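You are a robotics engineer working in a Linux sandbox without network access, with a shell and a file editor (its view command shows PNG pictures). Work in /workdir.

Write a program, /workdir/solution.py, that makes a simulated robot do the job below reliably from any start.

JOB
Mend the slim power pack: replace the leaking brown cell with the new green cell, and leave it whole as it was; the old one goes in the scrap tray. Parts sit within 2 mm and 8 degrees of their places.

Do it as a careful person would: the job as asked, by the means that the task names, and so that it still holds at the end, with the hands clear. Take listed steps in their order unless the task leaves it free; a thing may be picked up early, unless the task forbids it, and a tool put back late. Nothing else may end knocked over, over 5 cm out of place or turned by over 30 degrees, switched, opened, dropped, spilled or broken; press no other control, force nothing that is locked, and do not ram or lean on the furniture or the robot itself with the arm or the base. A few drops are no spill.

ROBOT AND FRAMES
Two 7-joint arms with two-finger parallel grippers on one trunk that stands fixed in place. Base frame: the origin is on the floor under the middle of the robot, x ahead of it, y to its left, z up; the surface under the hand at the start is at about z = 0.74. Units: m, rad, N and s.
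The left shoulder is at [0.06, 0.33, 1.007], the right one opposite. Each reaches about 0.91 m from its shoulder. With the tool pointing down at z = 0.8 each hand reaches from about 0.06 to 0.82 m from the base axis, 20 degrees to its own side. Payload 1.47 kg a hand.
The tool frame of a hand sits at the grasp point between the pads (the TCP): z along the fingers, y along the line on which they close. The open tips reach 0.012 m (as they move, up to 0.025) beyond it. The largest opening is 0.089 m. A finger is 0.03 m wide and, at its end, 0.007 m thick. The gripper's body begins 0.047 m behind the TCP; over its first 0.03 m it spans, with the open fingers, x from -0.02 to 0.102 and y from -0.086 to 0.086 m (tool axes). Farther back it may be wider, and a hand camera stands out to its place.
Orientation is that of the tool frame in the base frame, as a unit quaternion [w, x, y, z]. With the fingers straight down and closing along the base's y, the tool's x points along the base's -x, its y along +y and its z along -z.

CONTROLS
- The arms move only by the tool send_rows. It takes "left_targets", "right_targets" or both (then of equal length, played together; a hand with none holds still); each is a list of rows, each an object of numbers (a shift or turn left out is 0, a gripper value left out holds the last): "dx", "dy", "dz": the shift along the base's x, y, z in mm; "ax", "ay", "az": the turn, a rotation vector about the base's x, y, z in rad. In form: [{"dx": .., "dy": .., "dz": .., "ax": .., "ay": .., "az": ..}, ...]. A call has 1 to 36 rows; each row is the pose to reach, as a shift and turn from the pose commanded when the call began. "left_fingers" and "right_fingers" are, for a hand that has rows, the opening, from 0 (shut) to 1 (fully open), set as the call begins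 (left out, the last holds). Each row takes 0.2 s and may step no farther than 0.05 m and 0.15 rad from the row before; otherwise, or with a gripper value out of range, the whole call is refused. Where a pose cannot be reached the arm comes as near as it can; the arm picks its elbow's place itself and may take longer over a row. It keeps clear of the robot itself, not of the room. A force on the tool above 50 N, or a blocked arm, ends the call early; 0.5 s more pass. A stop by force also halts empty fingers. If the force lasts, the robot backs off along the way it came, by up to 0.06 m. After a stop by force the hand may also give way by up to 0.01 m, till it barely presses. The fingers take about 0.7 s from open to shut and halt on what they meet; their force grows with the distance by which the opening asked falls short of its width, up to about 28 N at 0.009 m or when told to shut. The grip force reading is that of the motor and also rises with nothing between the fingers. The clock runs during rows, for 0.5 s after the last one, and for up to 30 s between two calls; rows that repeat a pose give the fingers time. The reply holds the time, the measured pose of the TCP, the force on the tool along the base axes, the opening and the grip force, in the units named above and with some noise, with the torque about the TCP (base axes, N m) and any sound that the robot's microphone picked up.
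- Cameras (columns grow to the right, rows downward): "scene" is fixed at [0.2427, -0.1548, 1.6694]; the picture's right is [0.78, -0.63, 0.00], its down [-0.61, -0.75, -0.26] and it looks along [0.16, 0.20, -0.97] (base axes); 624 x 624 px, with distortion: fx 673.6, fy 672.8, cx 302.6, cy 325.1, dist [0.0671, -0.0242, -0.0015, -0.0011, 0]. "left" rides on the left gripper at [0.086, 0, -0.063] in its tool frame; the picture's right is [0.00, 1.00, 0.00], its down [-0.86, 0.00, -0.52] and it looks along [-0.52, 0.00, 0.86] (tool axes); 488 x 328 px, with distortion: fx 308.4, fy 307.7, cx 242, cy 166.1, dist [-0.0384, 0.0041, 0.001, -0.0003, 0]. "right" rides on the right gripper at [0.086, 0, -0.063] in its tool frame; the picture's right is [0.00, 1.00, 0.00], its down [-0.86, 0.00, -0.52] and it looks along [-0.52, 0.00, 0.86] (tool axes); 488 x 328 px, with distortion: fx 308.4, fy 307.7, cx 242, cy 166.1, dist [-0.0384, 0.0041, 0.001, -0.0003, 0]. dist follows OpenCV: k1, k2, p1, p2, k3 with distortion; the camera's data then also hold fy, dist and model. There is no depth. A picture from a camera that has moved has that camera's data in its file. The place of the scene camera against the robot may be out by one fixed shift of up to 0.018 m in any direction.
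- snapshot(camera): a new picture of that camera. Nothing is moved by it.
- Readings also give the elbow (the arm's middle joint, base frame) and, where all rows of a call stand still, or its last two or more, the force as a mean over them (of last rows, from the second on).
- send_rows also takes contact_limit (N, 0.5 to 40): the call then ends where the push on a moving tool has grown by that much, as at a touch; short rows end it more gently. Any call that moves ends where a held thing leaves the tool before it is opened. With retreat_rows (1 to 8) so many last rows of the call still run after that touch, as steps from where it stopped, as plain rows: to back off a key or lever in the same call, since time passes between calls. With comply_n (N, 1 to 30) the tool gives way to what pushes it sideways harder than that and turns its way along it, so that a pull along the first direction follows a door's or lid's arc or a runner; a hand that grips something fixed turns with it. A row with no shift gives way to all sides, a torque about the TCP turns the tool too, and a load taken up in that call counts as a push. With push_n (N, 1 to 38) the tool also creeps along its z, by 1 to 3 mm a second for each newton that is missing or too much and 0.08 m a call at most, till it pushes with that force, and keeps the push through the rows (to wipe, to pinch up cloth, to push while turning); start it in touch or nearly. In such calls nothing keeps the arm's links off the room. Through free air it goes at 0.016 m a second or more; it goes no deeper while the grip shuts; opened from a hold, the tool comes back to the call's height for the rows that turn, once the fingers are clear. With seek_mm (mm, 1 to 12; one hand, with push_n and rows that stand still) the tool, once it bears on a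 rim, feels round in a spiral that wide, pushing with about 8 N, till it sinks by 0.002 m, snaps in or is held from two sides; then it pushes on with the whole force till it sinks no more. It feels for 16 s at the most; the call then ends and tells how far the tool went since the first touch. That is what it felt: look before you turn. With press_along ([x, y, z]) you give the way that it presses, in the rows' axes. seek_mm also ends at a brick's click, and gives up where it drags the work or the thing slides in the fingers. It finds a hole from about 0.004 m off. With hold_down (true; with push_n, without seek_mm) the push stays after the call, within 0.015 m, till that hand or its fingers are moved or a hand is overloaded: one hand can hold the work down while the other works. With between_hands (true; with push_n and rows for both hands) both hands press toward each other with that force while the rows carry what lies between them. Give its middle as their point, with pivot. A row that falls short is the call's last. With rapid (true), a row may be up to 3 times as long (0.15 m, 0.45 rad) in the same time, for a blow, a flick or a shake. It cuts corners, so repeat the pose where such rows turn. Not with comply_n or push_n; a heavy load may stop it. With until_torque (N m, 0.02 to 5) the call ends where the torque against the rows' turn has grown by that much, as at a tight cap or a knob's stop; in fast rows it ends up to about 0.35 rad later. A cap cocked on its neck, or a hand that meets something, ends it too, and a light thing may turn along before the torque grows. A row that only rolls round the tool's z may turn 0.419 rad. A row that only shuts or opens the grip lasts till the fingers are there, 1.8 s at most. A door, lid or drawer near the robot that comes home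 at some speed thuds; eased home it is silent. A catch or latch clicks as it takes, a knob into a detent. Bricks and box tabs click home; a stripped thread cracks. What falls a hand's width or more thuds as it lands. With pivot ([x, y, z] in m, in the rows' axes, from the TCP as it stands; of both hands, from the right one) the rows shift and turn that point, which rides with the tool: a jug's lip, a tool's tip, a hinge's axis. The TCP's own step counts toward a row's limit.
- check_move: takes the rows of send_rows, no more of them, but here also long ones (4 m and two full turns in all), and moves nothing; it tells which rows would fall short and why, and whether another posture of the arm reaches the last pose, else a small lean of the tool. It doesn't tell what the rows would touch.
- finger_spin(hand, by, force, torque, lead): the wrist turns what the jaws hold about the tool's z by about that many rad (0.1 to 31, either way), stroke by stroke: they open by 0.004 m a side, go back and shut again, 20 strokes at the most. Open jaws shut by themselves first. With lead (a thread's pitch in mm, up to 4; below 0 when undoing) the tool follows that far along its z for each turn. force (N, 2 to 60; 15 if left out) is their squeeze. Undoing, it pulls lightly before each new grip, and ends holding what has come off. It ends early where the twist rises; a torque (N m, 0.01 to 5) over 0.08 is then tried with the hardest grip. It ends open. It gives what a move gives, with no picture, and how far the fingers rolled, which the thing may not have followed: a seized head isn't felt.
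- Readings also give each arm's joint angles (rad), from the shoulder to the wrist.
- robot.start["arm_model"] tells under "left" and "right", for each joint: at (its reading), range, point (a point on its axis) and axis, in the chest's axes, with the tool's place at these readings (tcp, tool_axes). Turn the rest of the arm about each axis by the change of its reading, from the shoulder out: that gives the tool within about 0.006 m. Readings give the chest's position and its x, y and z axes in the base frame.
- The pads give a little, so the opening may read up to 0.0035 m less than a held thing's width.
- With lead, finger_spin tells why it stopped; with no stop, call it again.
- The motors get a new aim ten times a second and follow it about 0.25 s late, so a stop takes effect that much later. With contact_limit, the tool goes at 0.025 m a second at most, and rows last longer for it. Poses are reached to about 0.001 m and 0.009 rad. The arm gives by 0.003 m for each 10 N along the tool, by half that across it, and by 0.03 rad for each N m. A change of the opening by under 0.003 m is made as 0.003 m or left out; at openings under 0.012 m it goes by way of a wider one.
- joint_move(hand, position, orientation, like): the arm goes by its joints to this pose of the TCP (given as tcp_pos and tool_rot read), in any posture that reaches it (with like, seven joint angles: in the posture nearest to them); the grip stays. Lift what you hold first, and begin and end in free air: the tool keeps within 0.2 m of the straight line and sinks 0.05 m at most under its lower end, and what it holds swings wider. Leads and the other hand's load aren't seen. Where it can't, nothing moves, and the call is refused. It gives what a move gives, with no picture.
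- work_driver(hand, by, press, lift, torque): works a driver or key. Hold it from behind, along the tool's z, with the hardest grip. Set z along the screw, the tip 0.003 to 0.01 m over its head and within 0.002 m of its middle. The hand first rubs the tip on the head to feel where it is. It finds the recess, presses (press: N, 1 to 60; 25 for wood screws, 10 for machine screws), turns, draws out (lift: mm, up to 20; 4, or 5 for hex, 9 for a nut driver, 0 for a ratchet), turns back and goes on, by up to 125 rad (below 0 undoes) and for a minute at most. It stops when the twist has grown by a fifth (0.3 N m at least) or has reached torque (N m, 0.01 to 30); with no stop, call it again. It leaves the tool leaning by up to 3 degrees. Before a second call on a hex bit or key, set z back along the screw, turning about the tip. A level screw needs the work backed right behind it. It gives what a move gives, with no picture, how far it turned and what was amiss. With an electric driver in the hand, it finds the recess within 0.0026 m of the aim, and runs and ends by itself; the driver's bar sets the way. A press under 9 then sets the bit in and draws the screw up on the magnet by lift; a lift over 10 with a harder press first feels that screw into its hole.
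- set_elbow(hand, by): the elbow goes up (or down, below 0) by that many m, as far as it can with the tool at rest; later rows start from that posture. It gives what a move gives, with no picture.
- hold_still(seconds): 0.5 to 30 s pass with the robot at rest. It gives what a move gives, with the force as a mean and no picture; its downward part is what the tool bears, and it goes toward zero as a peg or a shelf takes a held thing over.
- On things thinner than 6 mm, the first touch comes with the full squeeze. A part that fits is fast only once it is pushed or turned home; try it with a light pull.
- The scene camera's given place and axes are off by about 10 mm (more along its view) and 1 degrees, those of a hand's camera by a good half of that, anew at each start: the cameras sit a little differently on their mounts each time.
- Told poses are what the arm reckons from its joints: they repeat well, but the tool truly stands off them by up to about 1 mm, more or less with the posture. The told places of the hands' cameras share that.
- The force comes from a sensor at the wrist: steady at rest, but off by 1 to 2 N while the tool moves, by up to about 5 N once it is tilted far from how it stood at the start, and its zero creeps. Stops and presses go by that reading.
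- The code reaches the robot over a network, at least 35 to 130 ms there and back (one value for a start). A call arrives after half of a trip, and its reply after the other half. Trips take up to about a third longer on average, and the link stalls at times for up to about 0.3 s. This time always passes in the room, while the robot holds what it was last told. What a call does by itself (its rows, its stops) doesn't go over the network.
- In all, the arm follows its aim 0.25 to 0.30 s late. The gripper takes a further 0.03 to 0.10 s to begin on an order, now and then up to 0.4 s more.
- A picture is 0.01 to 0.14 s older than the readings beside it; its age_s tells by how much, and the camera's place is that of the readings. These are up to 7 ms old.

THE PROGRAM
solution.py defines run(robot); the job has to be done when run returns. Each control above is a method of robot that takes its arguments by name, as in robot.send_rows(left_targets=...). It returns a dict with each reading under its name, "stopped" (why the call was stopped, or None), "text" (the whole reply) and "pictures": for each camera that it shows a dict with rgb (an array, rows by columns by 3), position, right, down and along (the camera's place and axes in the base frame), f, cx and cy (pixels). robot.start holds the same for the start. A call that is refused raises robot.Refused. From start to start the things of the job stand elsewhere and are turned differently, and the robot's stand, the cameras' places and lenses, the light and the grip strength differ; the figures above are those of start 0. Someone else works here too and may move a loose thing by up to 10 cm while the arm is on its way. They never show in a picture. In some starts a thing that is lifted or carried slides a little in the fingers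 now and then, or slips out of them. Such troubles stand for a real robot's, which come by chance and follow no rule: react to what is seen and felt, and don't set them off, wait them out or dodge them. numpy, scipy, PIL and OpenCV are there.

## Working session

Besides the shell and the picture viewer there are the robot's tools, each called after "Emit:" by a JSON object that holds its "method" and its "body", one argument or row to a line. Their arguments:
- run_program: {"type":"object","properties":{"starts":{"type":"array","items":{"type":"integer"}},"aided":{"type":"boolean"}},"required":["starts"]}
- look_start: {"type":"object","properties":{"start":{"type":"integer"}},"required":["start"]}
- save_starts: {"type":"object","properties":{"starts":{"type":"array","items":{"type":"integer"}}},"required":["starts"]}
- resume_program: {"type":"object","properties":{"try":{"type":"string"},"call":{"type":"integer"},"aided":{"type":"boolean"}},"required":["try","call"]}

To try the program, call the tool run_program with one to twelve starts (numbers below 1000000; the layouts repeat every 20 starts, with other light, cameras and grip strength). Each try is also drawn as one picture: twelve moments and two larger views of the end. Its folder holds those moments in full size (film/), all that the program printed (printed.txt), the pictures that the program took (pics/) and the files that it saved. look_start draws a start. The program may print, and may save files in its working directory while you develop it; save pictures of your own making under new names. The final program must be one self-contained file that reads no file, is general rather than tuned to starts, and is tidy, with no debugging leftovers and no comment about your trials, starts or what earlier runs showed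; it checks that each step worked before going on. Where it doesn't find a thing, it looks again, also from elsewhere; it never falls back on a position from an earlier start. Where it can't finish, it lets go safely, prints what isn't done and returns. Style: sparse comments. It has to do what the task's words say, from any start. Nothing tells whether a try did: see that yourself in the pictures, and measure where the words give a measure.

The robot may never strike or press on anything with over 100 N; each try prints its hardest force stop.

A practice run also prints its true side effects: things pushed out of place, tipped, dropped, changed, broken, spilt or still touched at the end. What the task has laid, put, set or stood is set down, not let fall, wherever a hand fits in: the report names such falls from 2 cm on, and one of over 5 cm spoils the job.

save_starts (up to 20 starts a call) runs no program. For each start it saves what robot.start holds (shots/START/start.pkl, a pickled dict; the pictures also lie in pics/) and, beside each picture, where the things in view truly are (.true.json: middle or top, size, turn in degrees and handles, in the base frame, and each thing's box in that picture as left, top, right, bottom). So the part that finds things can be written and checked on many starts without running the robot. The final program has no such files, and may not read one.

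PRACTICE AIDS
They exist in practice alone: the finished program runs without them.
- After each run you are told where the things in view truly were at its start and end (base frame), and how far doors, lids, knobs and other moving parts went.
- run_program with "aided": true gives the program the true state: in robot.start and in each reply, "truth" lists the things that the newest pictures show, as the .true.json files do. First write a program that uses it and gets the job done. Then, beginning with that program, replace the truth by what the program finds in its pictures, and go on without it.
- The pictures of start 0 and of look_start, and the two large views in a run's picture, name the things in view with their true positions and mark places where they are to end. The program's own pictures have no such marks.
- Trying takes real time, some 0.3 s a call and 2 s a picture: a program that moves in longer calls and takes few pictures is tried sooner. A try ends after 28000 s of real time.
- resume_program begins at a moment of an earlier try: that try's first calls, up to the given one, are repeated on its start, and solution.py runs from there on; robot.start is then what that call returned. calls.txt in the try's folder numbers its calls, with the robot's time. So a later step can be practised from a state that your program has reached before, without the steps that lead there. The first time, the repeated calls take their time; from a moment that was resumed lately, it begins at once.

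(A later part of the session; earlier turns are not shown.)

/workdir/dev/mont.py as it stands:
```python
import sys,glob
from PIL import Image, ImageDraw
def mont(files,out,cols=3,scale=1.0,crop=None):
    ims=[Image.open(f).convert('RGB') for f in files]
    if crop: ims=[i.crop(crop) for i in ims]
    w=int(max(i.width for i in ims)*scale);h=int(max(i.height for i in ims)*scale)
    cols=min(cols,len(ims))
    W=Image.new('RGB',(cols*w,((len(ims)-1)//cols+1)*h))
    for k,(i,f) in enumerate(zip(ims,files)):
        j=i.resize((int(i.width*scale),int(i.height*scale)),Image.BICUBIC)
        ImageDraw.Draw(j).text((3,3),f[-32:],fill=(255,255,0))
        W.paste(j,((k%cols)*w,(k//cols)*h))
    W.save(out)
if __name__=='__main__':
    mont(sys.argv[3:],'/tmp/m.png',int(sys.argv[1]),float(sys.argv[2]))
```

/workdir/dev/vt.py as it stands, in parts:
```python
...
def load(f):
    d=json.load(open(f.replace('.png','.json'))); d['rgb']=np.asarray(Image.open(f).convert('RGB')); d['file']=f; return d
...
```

```bash
cd /workdir; for i in 4 5 6 7 8 9 10 11; do echo "## e$i"; cat dev/e$i.py; done; ls runs/*/pics | head -100
```

```text
## e4
def run(robot):
    robot.start=robot.hold_still(seconds=0.5)
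    b=Bot(robot)
    P=np.array([0.4835,-0.1603,0.]); Rp=Rz(-96*D)
    W=lambda x,y,z:P+Rp@np.array([x,y,z])
    b.move('left',[0.49,0.0,0.85]); b.move('left',[0.49,0.0,0.775])
    b.move('left',[0.49,0.0,0.755],step=0.002,contact_limit=2); b.show('left')
    b.move('left',fingers=0.8,hold=3)
    b.move('left',[0.49,0.0,0.86]); print(tr(b.snap('left')))
    b.move('right',b.cmd['right'][0]+[0,0,0.03]); b.move('right',[0.40,-0.40,0.95])
    for tg,d,yaw,pitch in [(W(-0.017,0,0.755),0.125,264,10),(W(-0.017,0,0.755),0.15,264,31),(W(-0.017,0,0.755),0.16,264,58),(W(-0.017,0,0.755),0.15,180+20,31)]:
        p,R=cam_pose(tg,d,yaw*D,pitch*D)
        b.move('left',p,R,hold=1,fingers=1); b.show('left');b.sync('left'); r=b.snap('left')
    print(tr(r))
    b.move('left',[0.45,0.05,0.92],Rz(200*D)@DOWN)
    for tg,d,yaw,pitch in [(W(-0.017,0,0.755),0.13,-6,0),(W(-0.017,0,0.755),0.145,-6,31),(W(-0.017,0,0.755),0.17,-6,60)]:
        p,R=cam_pose(tg,d,yaw*D,pitch*D)
        b.move('right',p+[0,0,0.05],R,fingers=1);b.move('right',p,R,hold=1); b.show('right');b.sync('right'); r=b.snap('right')
## e5
def run(robot):
    robot.start=robot.hold_still(seconds=0.5)
    b=Bot(robot)
    P=np.array([0.4835,-0.1603,0.]); Rp=Rz(-96*D)
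    W=lambda x,y,z:P+Rp@np.array([x,y,z])
    RL=Rp@DOWN
    b.move('left',[0.49,0.0,0.85],RL); b.move('left',[0.49,0.0,0.775])
    b.move('left',[0.49,0.0,0.755],step=0.002,contact_limit=2)
    b.move('left',fingers=0.8,hold=3)
    b.move('left',[0.49,0.0,0.83],fingers=0.8)
    b.move('left',W(-0.017,0,0.83),fingers=0.58);b.snap('left')
    b.move('left',W(-0.017,0,0.7825)); settle(b,'left',W(-0.017,0,0.7825)); b.show('left');b.snap('left')
    b.move('left',fingers=0.3,hold=4); b.show('left');b.snap('left')
    p=b.cmd['left'][0]
    for k in range(1,11):
        b.move('left',p+[0,0,k*0.001],hold=2); b.show('left')
        print(tr(b.snap('left'),('pack','clamp')))
    b.move('left',W(-0.017,0,0.83),hold=2); b.show('left');print(tr(b.snap('left')))
    b.move('left',[0.56,0.0,0.83]); b.move('left',[0.56,0.0,0.778])
    b.move('left',[0.56,0.0,0.755],step=0.002,contact_limit=2); b.show('left');print(tr(b.snap('left')))
    b.move('left',fingers=0.6,hold=3)
    b.move('left',[0.56,0.0,0.83]);print(tr(b.snap('left')))
    b.move('left',W(-0.017,-0.0125,0.83),fingers=0.21,hold=3);b.snap('left')
    b.move('left',W(-0.017,-0.0125,0.79)); settle(b,'left',W(-0.017,-0.0125,0.79));b.show('left');b.snap('left')
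## e6
def run(robot):
    robot.start=robot.hold_still(seconds=0.5)
    b=Bot(robot)
    P=np.array([0.4834,-0.1601,0.]); Rp=Rz(-95*D)
    W=lambda x,y,z:P+Rp@np.array([x,y,z])
    RL=Rp@DOWN
    b.move('left',W(-0.017,-0.0125,0.79),RL)
    for z in [0.786,0.783,0.781,0.779,0.777,0.775]:
        b.move('left',W(-0.017,-0.0125,z),step=0.001,contact_limit=3);b.show('left')
        if b.last['stopped']: break
    print(tr(b.snap('left'),('pack','cell')))
    b.move('left',fingers=0.0,hold=4); b.show('left');print(tr(b.snap('left'),('pack','cell')))
    p=b.cmd['left'][0]
    for k in range(1,7):
        b.move('left',p+[0,0,k*0.0015],hold=2); b.show('left')
        print(tr(b.snap('left'),('pack','brown')))
    b.move('left',p+[0,0,0.04],hold=2); b.show('left');print(tr(b.snap('left'),('pack','brown')))
    b.move('left',p+[0,0.04,0.04],hold=2);b.snap('left')
    b.move('left',p+[0,0,0.04]);b.move('left',p+[0,0,0.012])
    for k in range(10,-4,-1):
        b.move('left',p+[0,0,k*0.001],hold=2); b.show('left')
    print(tr(b.snap('left'),('pack','brown')))
## e7
def run(robot):
    robot.start=robot.hold_still(seconds=0.5)
    b=Bot(robot)
    P=np.array([0.4831,-0.1603,0.]); Rp=Rz(-95*D)
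    W=lambda x,y,z:P+Rp@np.array([x,y,z])
    RL=Rp@DOWN
    for x in [-0.0175,-0.017,-0.0165,-0.016,-0.0155,-0.015,-0.014]:
        b.move('left',W(x,-0.0125,0.789),RL); settle(b,'left',W(x,-0.0125,0.789))
        b.move('left',b.cmd['left'][0]-[0,0,0.014],step=0.001,contact_limit=3)
        print(x,np.round(Rp.T@(b.pose('left')[0]-P),4),b.last['left_ft_force'],b.last['left_torque'])
        b.move('left',b.cmd['left'][0]+[0,0,0.003],step=0.001)
        if b.pose('left')[0][2]<0.785: b.snap('left');b.move('left',b.cmd['left'][0]+[0,0,0.01],step=0.003)
    b.move('left',W(-0.017,-0.0125,0.85))
    b.move('right',b.cmd['right'][0]+[0,0,0.03]); b.move('right',[0.40,-0.40,0.95])
    b.move('left',[0.45,0.05,0.95],Rz(180*D)@DOWN,fingers=0.21)
    p,R=cam_pose([0.45,0.05,0.935],0.2,90*D,85*D)
    b.move('right',p,R,fingers=1); b.show('right'); b.snap('right')
    b.move('left',R=Rz(90*D)@DOWN); b.snap('right')
    b.move('left',fingers=1,hold=4); b.snap('right')
## e8
def run(robot):
    robot.start=robot.hold_still(seconds=0.5)
    b=Bot(robot)
    b.move('left',[0.45,-0.05,0.88])
    b.move('right',b.cmd['right'][0]+[0,0,0.03]); b.move('right',[0.36,-0.42,0.95])
    P=np.array([0.481,-0.159,-97*D])
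    b.move('left',R=Rz(170*D)@DOWN)
    T=30*D
    tipc=np.array([-0.0138,0,0.0248])
    def at(x,y,z): 
        R=Rz(P[2]+np.pi)@Ry(T)@DOWN
        return W(P,[x,y,z])[0]-R@tipc,R
    b.move('left',*at(-0.017,-0.0125,0.80),fingers=0.6);b.show('left')
    P=packpose(b.snap('left')['pictures']['left'],P,CAL['left']);print(P[:2],P[2]/D)
    for x in(-0.0205,):
        b.move('left',*at(x,-0.0125,0.766),fingers=0.205,hold=3);settle(b,'left',at(x,-0.0125,0.766)[0]);b.snap('left')
        b.move('left',b.cmd['left'][0]-[0,0,0.02],step=0.001,contact_limit=3);b.show('left')
        p,R=b.pose('left'); print('corner',(p+R@tipc-[P[0],P[1],0])@Rz(P[2]))
    print(tr(b.snap('left'),('pack','cell')))
    b.move('left',fingers=0.0,hold=4); b.show('left');print(tr(b.snap('left'),('pack','brown')))
    p=b.cmd['left'][0]
    for k in range(1,6):
        b.move('left',p+[0,0,k*0.002],hold=2); b.show('left')
        print(tr(b.snap('left'),('pack','brown')))
    b.move('left',p+[0,0,0.04],hold=2); b.show('left');print(tr(b.snap('left'),('pack','brown')))
## e9
def run(robot):
    robot.start=robot.hold_still(seconds=0.5)
    b=Bot(robot)
    P=np.array([0.4807,-0.1578,-97.4*D])
    T=30*D
    tipc=np.array([-0.0138,0,0.0248])
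    def at(x,y,z): 
        R=Rz(P[2]+np.pi)@Ry(T)@DOWN
        return W(P,[x,y,z])[0]-R@tipc,R
    def where():
        p,R=b.pose('left'); return np.round((p+R@tipc-[P[0],P[1],0])@Rz(P[2])*1000,1)
    Rr=Rz(P[2]+np.pi)@Ry(-25*D)@DOWN
    p=W(P,[0.047,0,0.767])[0]-Rr@np.array([0.0138,0,0.0243])
    b.move('right',p+[0,0,0.06],Rr,fingers=0)
    b.move('right',p+[0,0,0.005]); b.show('right')
    b.move('right',p+[0,0,-0.008],step=0.002,contact_limit=3); b.show('right')
    b.move('right',hold=8,push_n=15,hold_down=True,press_along=[0,0,-1]); b.show('right')
    b.move('left',*at(-0.0205,-0.0125,0.766),fingers=0.205,hold=3);settle(b,'left',at(-0.0205,-0.0125,0.766)[0]);b.show('left')
    P=packpose(b.snap('left')['pictures']['left'],P,CAL['left']);print(P[:2],P[2]/D)
    b.move('left',*at(-0.0205,-0.0125,0.766));settle(b,'left',at(-0.0205,-0.0125,0.766)[0]);b.snap('left')
    b.move('left',b.cmd['left'][0]-[0,0,0.02],step=0.001,contact_limit=3);print(where())
    b.move('left',fingers=0.0,hold=4); b.show('left');print(tr(b.snap('left'),('pack','brown')))
    p=b.cmd['left'][0]
    for k in range(1,13):
        b.move('left',p+[0,0,k*0.001],hold=2); print(where(),b.last['left_ft_force'],b.last['left_finger_gap'],b.last['right_ft_force'],'heard' in b.last['text'],tr(b.snap('left'),('pack','brown')))
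    b.move('left',p+[0,0,0.04],hold=2); b.show('left');print(tr(b.snap('left'),('pack','brown')))
    b.move('left',p+[0,0,0.012],hold=2)
    for k in range(10,-5,-1):
        b.move('left',p+[0,0,k*0.001],hold=2); print(where(),b.last['left_ft_force'],b.last['left_finger_gap'],[l for l in b.last['text'].split('\n') if 'heard' in l],tr(b.snap('left'),('brown',)))
## e10
def run(robot):
    robot.start=robot.hold_still(seconds=0.5)
    b=Bot(robot)
    P=np.array([0.4816,-0.1574,-97*D])
    T=30*D
    tipc=np.array([-0.0138,0,0.0248])
    def at(x,y,z,P_=None): 
        Q=P if P_ is None else P_
        R=Rz(Q[2]+np.pi)@Ry(T)@DOWN
        return W(Q,[x,y,z])[0]-R@tipc,R
    def where():
        p,R=b.pose('left'); return np.round((p+R@tipc-[P[0],P[1],0])@Rz(P[2])*1000,1)
    def rep(*n): print(where(),b.last['left_ft_force'],b.last['left_finger_gap'],[l for l in b.last['text'].split('\n') if 'heard' in l],[t[1:] for t in tr(b.snap('left'),n)])
    b.move('left',*at(-0.021,-0.0125,0.7535));b.move('left',fingers=0.22,hold=3);rep('brown')
    b.move('left',*at(-0.021,-0.0125,0.77),step=0.004);b.move('left',*at(-0.017,-0.0125,0.765),fingers=0,hold=3);rep('brown')
    p=b.cmd['left'][0]
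    for k in range(3,14):
        b.move('left',p-[0,0,k*0.001],hold=2);rep('brown')
    b.move('left',*at(-0.017,0,0.80),fingers=0.6,hold=2)
    b.move('right',b.cmd['right'][0]+[0,0,0.03]); b.move('right',[0.36,-0.42,0.95])
    P=packpose(b.snap('left')['pictures']['left'],P,CAL['left']);print(P[:2],P[2]/D)
    Q=np.array([0.56,-0.001,-95*D])
    b.move('left',*at(0,0,0.80,Q),fingers=0.6); b.snap('left')
    b.move('left',*at(-0.004,0,0.7435,Q)); settle(b,'left',at(-0.004,0,0.7435,Q)[0]);b.snap('left')
    b.move('left',fingers=0.3,hold=4);rep('clamp')
    b.move('left',*at(0,0,0.79,Q));b.move('left',*at(-0.021,0,0.79));b.move('left',*at(-0.021,0,0.768));settle(b,'left',at(-0.021,0,0.768)[0]);rep('clamp')
    p=b.cmd['left'][0]
    for k in range(2,16,1):
        b.move('left',p-[0,0,k*0.001],hold=1);rep('clamp')
        if b.last['left_ft_force'][2]>8: break
## e11
def run(robot):
    b=Bot(robot)
    b.move('right',[0.40,-0.40,1.0])
    b.move('left',[0.40,0.15,0.93],DOWN,fingers=0.0)
    p,R=cam_pose([0.40,0.15,1.03],0.42,90*D,90*D)
    b.move('right',p,R,fingers=1,hold=2); b.show('right'); b.snap('right'); b.show('left')
    b.move('left',R=Rz(90*D)@DOWN,hold=2); b.snap('right');b.show('left')
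    b.move('left',fingers=0.7,hold=4); b.snap('right');b.show('left')
    for y in(0.3,0.0,-0.2):
        p,R=cam_pose([0.44,y,0.74],0.42,0,5*D)
        h='left' if y>-0.1 else 'right'
        if y==0.3: b.move('right',[0.40,-0.40,1.05],DOWN); b.move('left',R=DOWN)
        if h=='right': b.move('left',[0.4,0.3,1.05])
        b.move(h,p,R,fingers=1,hold=2); b.show(h); b.snap(h)
    print(robot.check_move(left_targets=[dict(dx=100,dy=-300,dz=-200),dict(dx=300,dy=-300,dz=-200)]))
    print(robot.check_move(left_targets=[dict(dx=0,dy=-480,dz=0)]))
    print(robot.check_move(left_targets=[dict(dx=0,dy=0,dz=-10)]))
runs/002_start0/pics:
000_left.json
000_left.png
000_right.json
000_right.png
000_scene.json
000_scene.png
003_left.json
003_left.png
006_left.json
006_left.png
008_left.json
008_left.png
010_left.json
010_left.png
013_left.json
013_left.png
015_left.json
015_left.png
018_left.json
018_left.png
020_left.json
020_left.png
024_left.json
024_left.png
025_scene.json
025_scene.png

runs/003_start0/pics:
000_left.json
000_left.png
000_right.json
000_right.png
000_scene.json
000_scene.png
004_left.json
004_left.png
009_left.json
009_left.png
014_left.json
014_left.png
019_left.json
019_left.png
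024_left.json
024_left.png
029_left.json
029_left.png
034_left.json
034_left.png
044_left.json
044_left.png
046_left.json
046_left.png
048_left.json
048_left.png
050_left.json
050_left.png
053_left.json
053_left.png
055_left.json
055_left.png
057_left.json
057_left.png
058_scene.json
058_scene.png

runs/004_start0/pics:
000_left.json
000_left.png
000_right.json
000_right.png
000_scene.json
000_scene.png
006_left.json
006_left.png
007_right.json
007_right.png
012_left.json
012_left.png
015_left.json
015_left.png
017_left.json
017_left.png
019_right.json
019_right.png
021_right.json
021_right.png
024_right.json
024_right.png
026_right.json
026_right.png
028_right.json
028_right.png
030_right.json
030_right.png
033_right.json
033_right.png
035_right.json
035_right.png
037_left.json
```

View /workdir/start0/pics/000_scene.png

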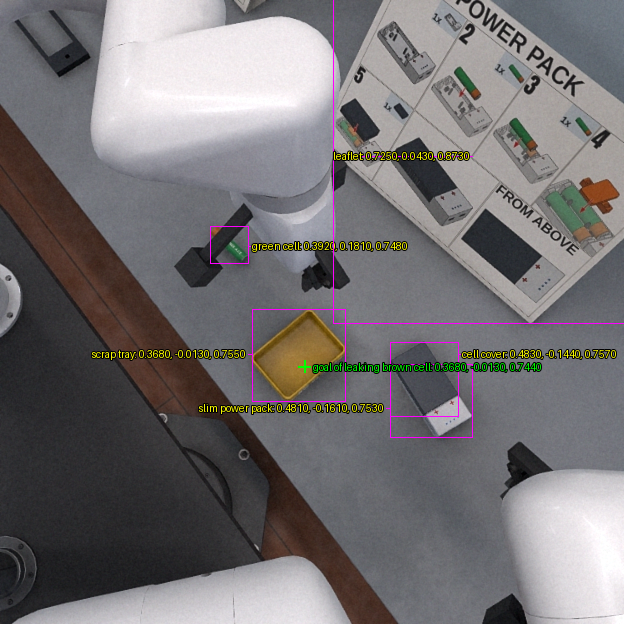

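```bash
cd /workdir; python dev/mont.py 5 0.6 $(for i in $(seq 0 19); do echo shots/$i/pics/000_scene.png; done); cp /tmp/m.png /tmp/m1.png; python dev/mont.py 5 0.78 $(for i in $(seq 0 19); do echo shots/$i/pics/000_left.png; done); cp /tmp/m.png /tmp/m2.png;  python dev/mont.py 5 0.78 $(for i in $(seq 0 19); do echo shots/$i/pics/000_right.png; done)
```

```text
(no output)
```

View /tmp/m1.png

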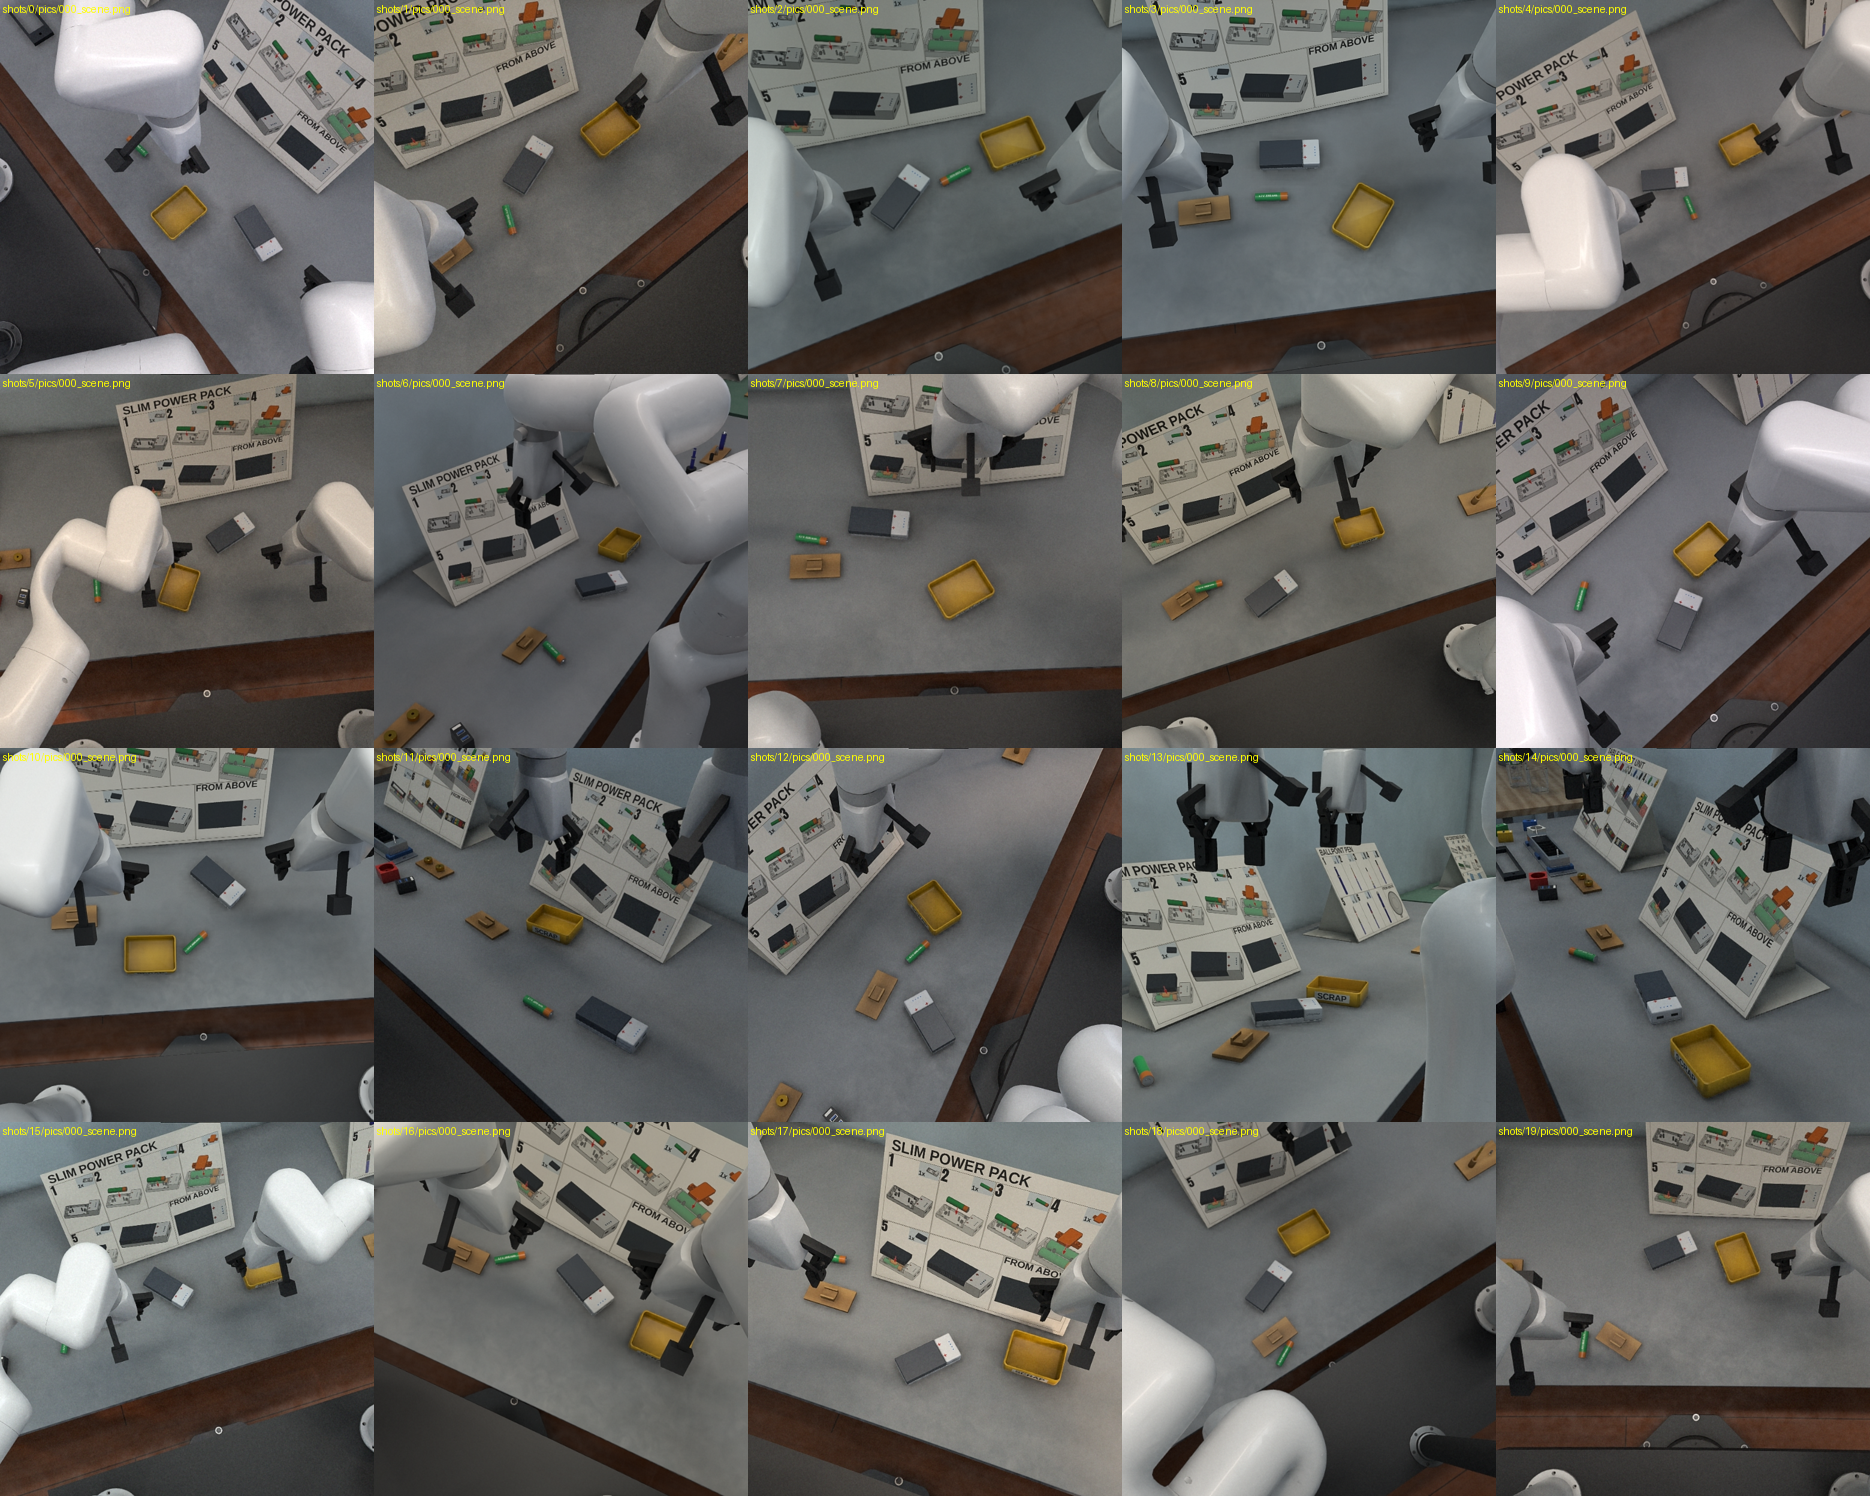

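View /tmp/m2.png

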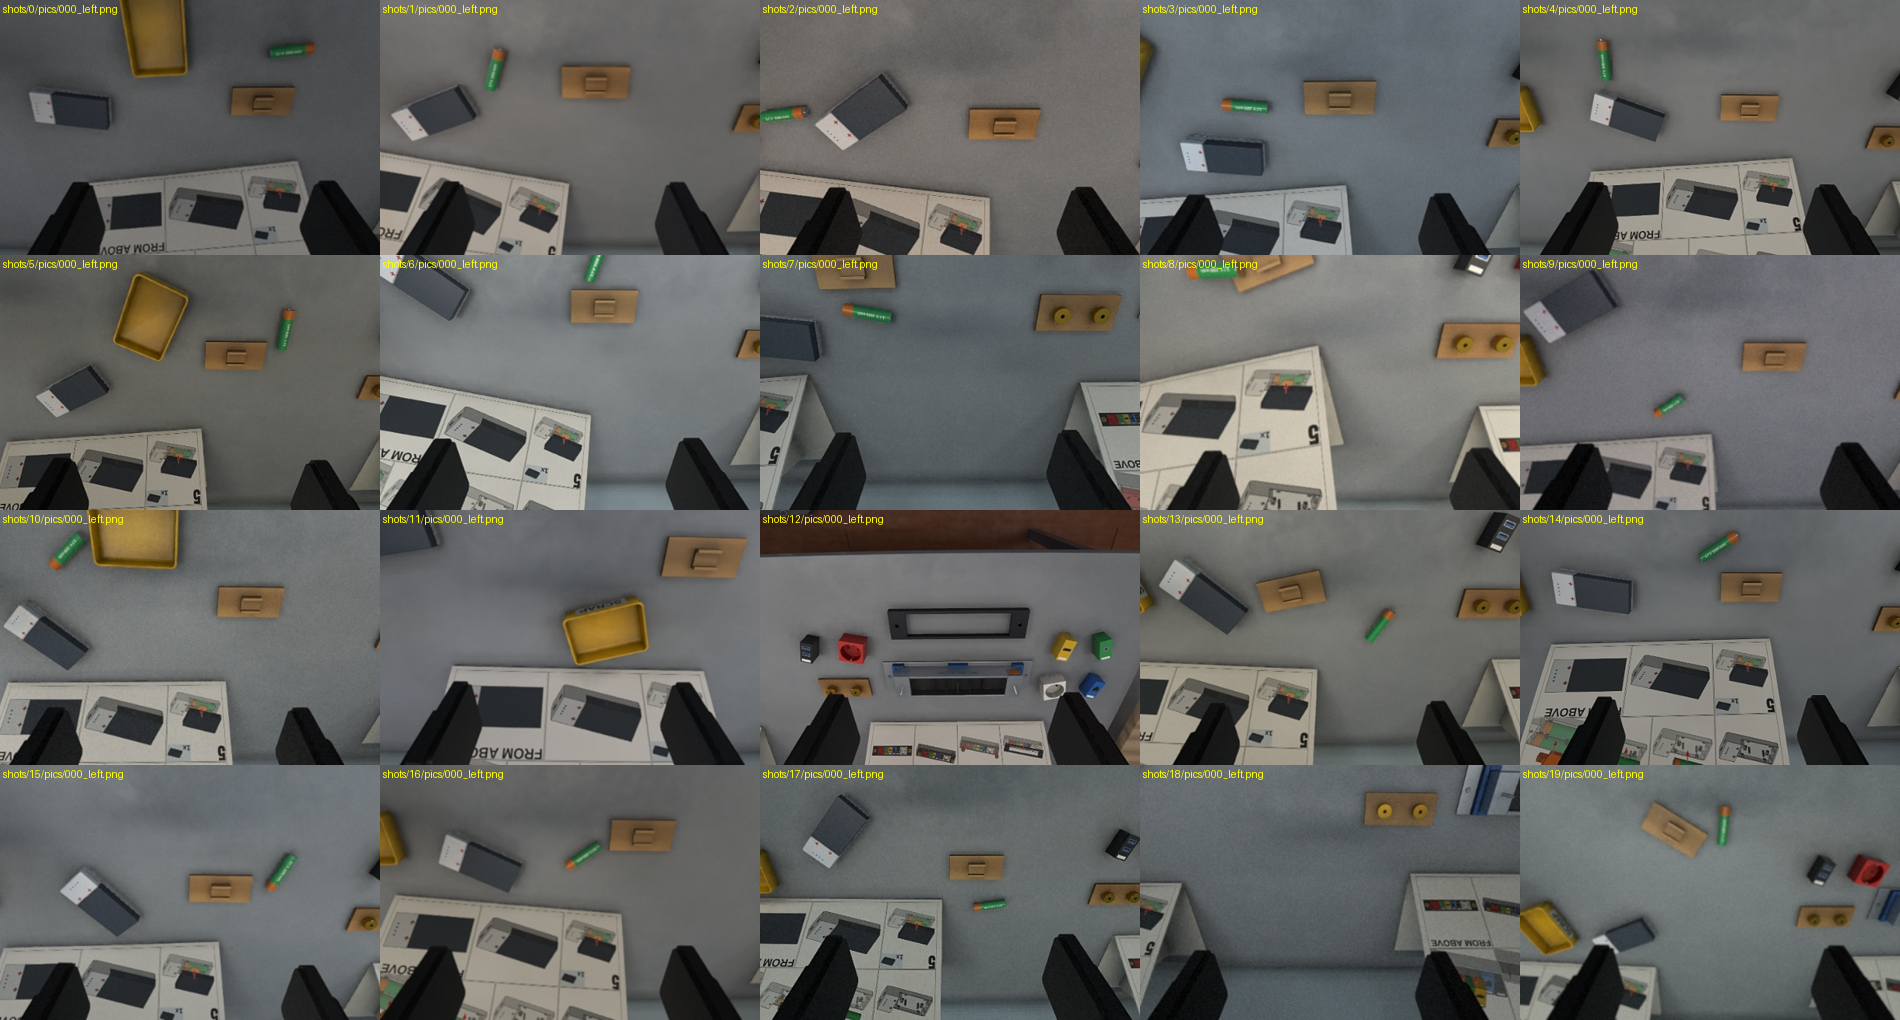

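```bash
cd /workdir; cat > /tmp/a.py <<'E'
import sys; sys.path.insert(0,'dev')
from kin import *
np.set_printoptions(precision=3,suppress=True,linewidth=200)
def q2R(q): return Rot.from_quat([q[1],q[2],q[3],q[0]]).as_matrix()
for s in range(20):
    S=pickle.load(open(f'shots/{s}/start.pkl','rb'))
    o=f'{s:2d}'
    for h in('left','right'):
        p=S['pictures'][h];R=q2R(S[h+'_tool_rot']);t=np.array(S[h+'_tcp_pos'])
        o+=f" | {R.T@(p['position']-t)} al {R.T@p['along']} r {R.T@p['right']} f {p['f']:.0f} {p['rgb'].shape[:2]}"
    print(o, S['chest position'])
print(S.keys()); print(S['text'][:3000])
print(json.dumps(S['arm_model'])[:2500])
E
python /tmp/a.py
```

```text
 0 | [ 0.087  0.001 -0.063] al [-0.517  0.001  0.856] r [ 0.     1.    -0.001] f 308 (328, 488) | [ 0.086 -0.    -0.063] al [-0.518  0.002  0.855] r [ 0.     1.    -0.002] f 308 (328, 488) [0.0002, 0.0001, 1.007]
 1 | [ 0.085 -0.    -0.063] al [-0.517 -0.001  0.856] r [-0.     1.     0.001] f 308 (328, 488) | [ 0.087  0.    -0.063] al [-0.517  0.     0.856] r [0.001 1.    0.   ] f 308 (328, 488) [0.0001, -0.0001, 1.0073]
 2 | [ 0.086  0.001 -0.063] al [-0.519 -0.     0.855] r [-0.001  1.     0.   ] f 308 (328, 488) | [ 0.087 -0.001 -0.063] al [-0.519 -0.001  0.855] r [-0.001  1.     0.001] f 308 (328, 488) [-0.0, -0.0, 1.007]
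 3 | [ 0.086  0.001 -0.063] al [-0.516  0.001  0.856] r [0.002 1.    0.   ] f 308 (328, 488) | [ 0.086 -0.    -0.063] al [-0.516  0.001  0.856] r [ 0.001  1.    -0.   ] f 308 (328, 488) [0.0003, -0.0, 1.007]
 4 | [ 0.087  0.001 -0.063] al [-0.518  0.     0.855] r [-0.  1. -0.] f 308 (328, 488) | [ 0.086 -0.001 -0.063] al [-0.519 -0.001  0.855] r [-0.001  1.     0.001] f 308 (328, 488) [-0.0002, -0.0, 1.007]
 5 | [ 0.087  0.    -0.063] al [-0.518 -0.     0.856] r [-0.002  1.    -0.   ] f 308 (328, 488) | [ 0.086 -0.    -0.063] al [-0.515  0.     0.857] r [-0.002  1.    -0.001] f 308 (328, 488) [0.0001, -0.0001, 1.0071]
 6 | [ 0.085  0.    -0.064] al [-0.516  0.     0.856] r [0.002 1.    0.001] f 308 (328, 488) | [ 0.087  0.    -0.063] al [-0.518  0.001  0.855] r [ 0.     1.    -0.001] f 308 (328, 488) [-0.0001, -0.0002, 1.0071]
 7 | [ 0.085 -0.    -0.063] al [-0.516 -0.001  0.857] r [-0.     1.     0.001] f 308 (328, 488) | [ 0.087  0.    -0.063] al [-0.518 -0.001  0.856] r [0.001 1.    0.001] f 308 (328, 488) [0.0002, -0.0001, 1.007]
 8 | [ 0.087  0.    -0.063] al [-0.516  0.001  0.856] r [ 0.001  1.    -0.   ] f 308 (328, 488) | [ 0.086 -0.    -0.063] al [-0.516 -0.     0.857] r [0.    1.    0.001] f 308 (328, 488) [0.0, 0.0, 1.007]
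 9 | [ 0.085 -0.001 -0.063] al [-0.516  0.002  0.856] r [ 0.001  1.    -0.002] f 308 (328, 488) | [ 0.086  0.001 -0.063] al [-0.517  0.001  0.856] r [-0.001  1.    -0.002] f 308 (328, 488) [-0.0001, -0.0001, 1.0069]
10 | [ 0.085  0.    -0.063] al [-0.517 -0.     0.856] r [-0.  1.  0.] f 308 (328, 488) | [ 0.087 -0.    -0.063] al [-0.517 -0.     0.856] r [0. 1. 0.] f 308 (328, 488) [0.0001, 0.0001, 1.0071]
11 | [ 0.086  0.001 -0.063] al [-0.519  0.     0.855] r [-0.001  1.    -0.001] f 308 (328, 488) | [ 0.086 -0.001 -0.063] al [-0.519  0.     0.855] r [ 0.  1. -0.] f 308 (328, 488) [0.0, -0.0001, 1.0071]
12 | [ 0.086 -0.001 -0.063] al [-0.518 -0.001  0.855] r [-0.003  1.    -0.   ] f 308 (328, 488) | [ 0.086  0.001 -0.063] al [-0.517 -0.     0.856] r [-0.002  1.    -0.001] f 308 (328, 488) [-0.0002, 0.0, 1.0069]
13 | [ 0.086 -0.001 -0.063] al [-0.516  0.     0.857] r [ 0.  1. -0.] f 308 (328, 488) | [ 0.085  0.    -0.062] al [-0.515  0.001  0.857] r [ 0.     1.    -0.001] f 308 (328, 488) [-0.0001, -0.0, 1.0069]
14 | [ 0.086  0.001 -0.063] al [-0.517  0.002  0.856] r [ 0.003  1.    -0.001] f 308 (328, 488) | [ 0.087 -0.    -0.063] al [-0.517  0.001  0.856] r [ 0.001  1.    -0.001] f 308 (328, 488) [0.0002, 0.0, 1.0071]
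15 | [ 0.087  0.    -0.063] al [-0.517  0.001  0.856] r [0.003 1.    0.001] f 308 (328, 488) | [ 0.086 -0.    -0.063] al [-0.516 -0.001  0.857] r [0.001 1.    0.002] f 308 (328, 488) [-0.0001, -0.0, 1.007]
16 | [ 0.085  0.001 -0.063] al [-0.517 -0.001  0.856] r [-0.001  1.    -0.   ] f 308 (328, 488) | [ 0.087 -0.    -0.063] al [-0.516 -0.001  0.857] r [0.    1.    0.001] f 308 (328, 488) [-0.0002, -0.0001, 1.007]
17 | [ 0.086  0.001 -0.063] al [-0.517 -0.001  0.856] r [-0.001  1.     0.001] f 308 (328, 488) | [ 0.087 -0.001 -0.063] al [-0.517 -0.001  0.856] r [-0.001  1.     0.001] f 308 (328, 488) [0.0, 0.0001, 1.0067]
18 | [ 0.087 -0.    -0.063] al [-0.517  0.     0.856] r [0.002 1.    0.001] f 308 (328, 488) | [ 0.086 -0.    -0.063] al [-0.517 -0.001  0.856] r [0.    1.    0.001] f 308 (328, 488) [-0.0001, 0.0001, 1.007]
19 | [ 0.086 -0.    -0.063] al [-0.517 -0.001  0.856] r [-0.002  1.     0.   ] f 308 (328, 488) | [ 0.086  0.    -0.062] al [-0.518  0.     0.856] r [ 0.  1. -0.] f 308 (328, 488) [0.0001, -0.0002, 1.0071]
dict_keys(['stopped', 'text', 't', 'left_tcp_pos', 'left_tool_rot', 'left_ft_force', 'left_torque', 'left_finger_gap', 'left_grasp_force', 'left_joint angles', 'left_elbow', 'right_tcp_pos', 'right_tool_rot', 'right_ft_force', 'right_torque', 'right_finger_gap', 'right_grasp_force', 'right_joint angles', 'right_elbow', 'chest position', 'chest axes', 'pictures', 'arm_model'])
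t: 0.0
left_tcp_pos: [0.3809, 0.263, 1.0777]
left_tool_rot: [0.0, -0.001, 1.0, 0.0]
left_ft_force: [0.0, 0.0, 0.0]
left_torque: [0.0, 0.0, 0.0]
left_finger_gap: 0.0887
left_grasp_force: 0.0
left_joint angles: [0.59, -0.538, -0.284, 2.197, -0.145, 1.464, -2.782]
left_elbow: [-0.0209, 0.4019, 1.284]
right_tcp_pos: [0.509, -0.1865, 0.9805]
right_tool_rot: [0.0, 0.0, 1.0, 0.0]
right_ft_force: [0.0, 0.0, 0.0]
right_torque: [0.0, 0.0, 0.0]
right_finger_gap: 0.0887
right_grasp_force: 0.0
right_joint angles: [-1.166, 0.45, 1.663, 1.983, -0.476, 1.239, -2.468]
right_elbow: [0.157, -0.422, 1.2729]
chest position: [0.0001, -0.0002, 1.0071]
chest axes: [[1.0, 0.0004, 0.0], [-0.0004, 1.0, 0.0], [0.0, 0.0, 1.0]]
{"left": {"at": [0.59044, -0.53826, -0.28501, 2.19789, -0.14556, 1.46485, -2.78136], "range": [[-3.05433, 3.05433], [-2.02458, 2.05949], [-3.05433, 3.05433], [-0.05236, 3.15905], [-3.05433, 3.05433], [-1.65806, 3.10669], [-3.05433, 3.05433]], "point": [[0.06, 0.33, 0.0], [0.06, 0.33, 0.0], [-0.0648, 0.4136, 0.2516], [-0.0206, 0.4018, 0.2774], [0.3097, 0.2897, 0.3175], [0.3097, 0.2897, 0.3175], [0.3809, 0.2629, 0.2205]], "axis": [[0.0, 0.0, -1.0], [0.5568, 0.8307, 0.0], [0.4258, -0.2854, -0.8586], [0.3338, 0.9316, -0.1441], [-0.9308, 0.3498, 0.1056], [0.3518, 0.9361, 0.0002], [-0.0002, -0.0001, 1.0]], "slides": [false, false, false, false, false, false, false], "tcp": [0.3809, 0.2629, 0.0707], "tool_axes": [[-1.0, -0.0008, -0.0002], [-0.0008, 1.0, 0.0001], [0.0002, 0.0001, -1.0]]}, "right": {"at": [-1.16588, 0.44995, 1.66365, 1.98322, -0.4756, 1.24006, -2.46842], "range": [[-3.05433, 3.05433], [-2.02458, 2.05949], [-3.05433, 3.05433], [-0.05236, 3.15905], [-3.05433, 3.05433], [-1.65806, 3.10669], [-3.05433, 3.05433]], "point": [[0.06, -0.33, 0.0], [0.06, -0.33, 0.0], [0.1102, -0.4471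, 0.2638], [0.1565, -0.4225, 0.266], [0.4494, -0.2343, 0.2202], [0.4494, -0.2343, 0.2202], [0.5089, -0.1869, 0.1233]], "axis": [[0.0, 0.0, 1.0], [0.9192, 0.3939, 0.0], [0.1713, -0.3998, 0.9005], [-0.4384, 0.7876, 0.4331], [0.7397, 0.5899, -0.3239], [-0.6235, 0.7818, -0.0002], [0.0008, 0.0005, -1.0]], "slides": [false, false, false, false, false, false, false], "tcp": [0.509, -0.1868, -0.0265], "tool_axes": [[-1.0, -0.0001, -0.0008], [-0.0001, 1.0, 0.0005], [0.0008, 0.0005, -1.0]]}}
```

```bash
cd /workdir; ls runs/009_start0/pics runs/010_start0/pics runs/011_start0/pics | grep png | tr '\n' ' '; python dev/mont.py 3 1.25 runs/009_start0/pics/107_left.png $(ls runs/010_start0/pics/*left.png | sed -n '2p;3p;4p;17p') $(ls runs/011_start0/pics/*left.png | tail -12 | sed -n '1p;2p;3p;5p')
```

```text
107_left.png 109_left.png 112_left.png 114_left.png 116_left.png 118_left.png 121_left.png 123_left.png 125_left.png 127_left.png 108_left.png 117_left.png 123_left.png 127_left.png 129_left.png 131_left.png 133_left.png 136_left.png 138_left.png 140_left.png 142_left.png 144_left.png 147_left.png 149_left.png 151_left.png 153_left.png 155_left.png 159_left.png 161_left.png 163_left.png 165_left.png 167_left.png 169_left.png 172_left.png 174_left.png 176_left.png 178_left.png 180_left.png 182_left.png 185_left.png 187_left.png 189_left.png 194_left.png 198_left.png 200_left.png 202_left.png 204_left.png 206_left.png 208_left.png 211_left.png 213_left.png 215_left.png 217_left.png 219_left.png 221_left.png 226_left.png 228_left.png 233_left.png 236_left.png 243_left.png 245_left.png 247_left.png 250_left.png 252_left.png 254_left.png 256_left.png 258_left.png 260_left.png 
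```

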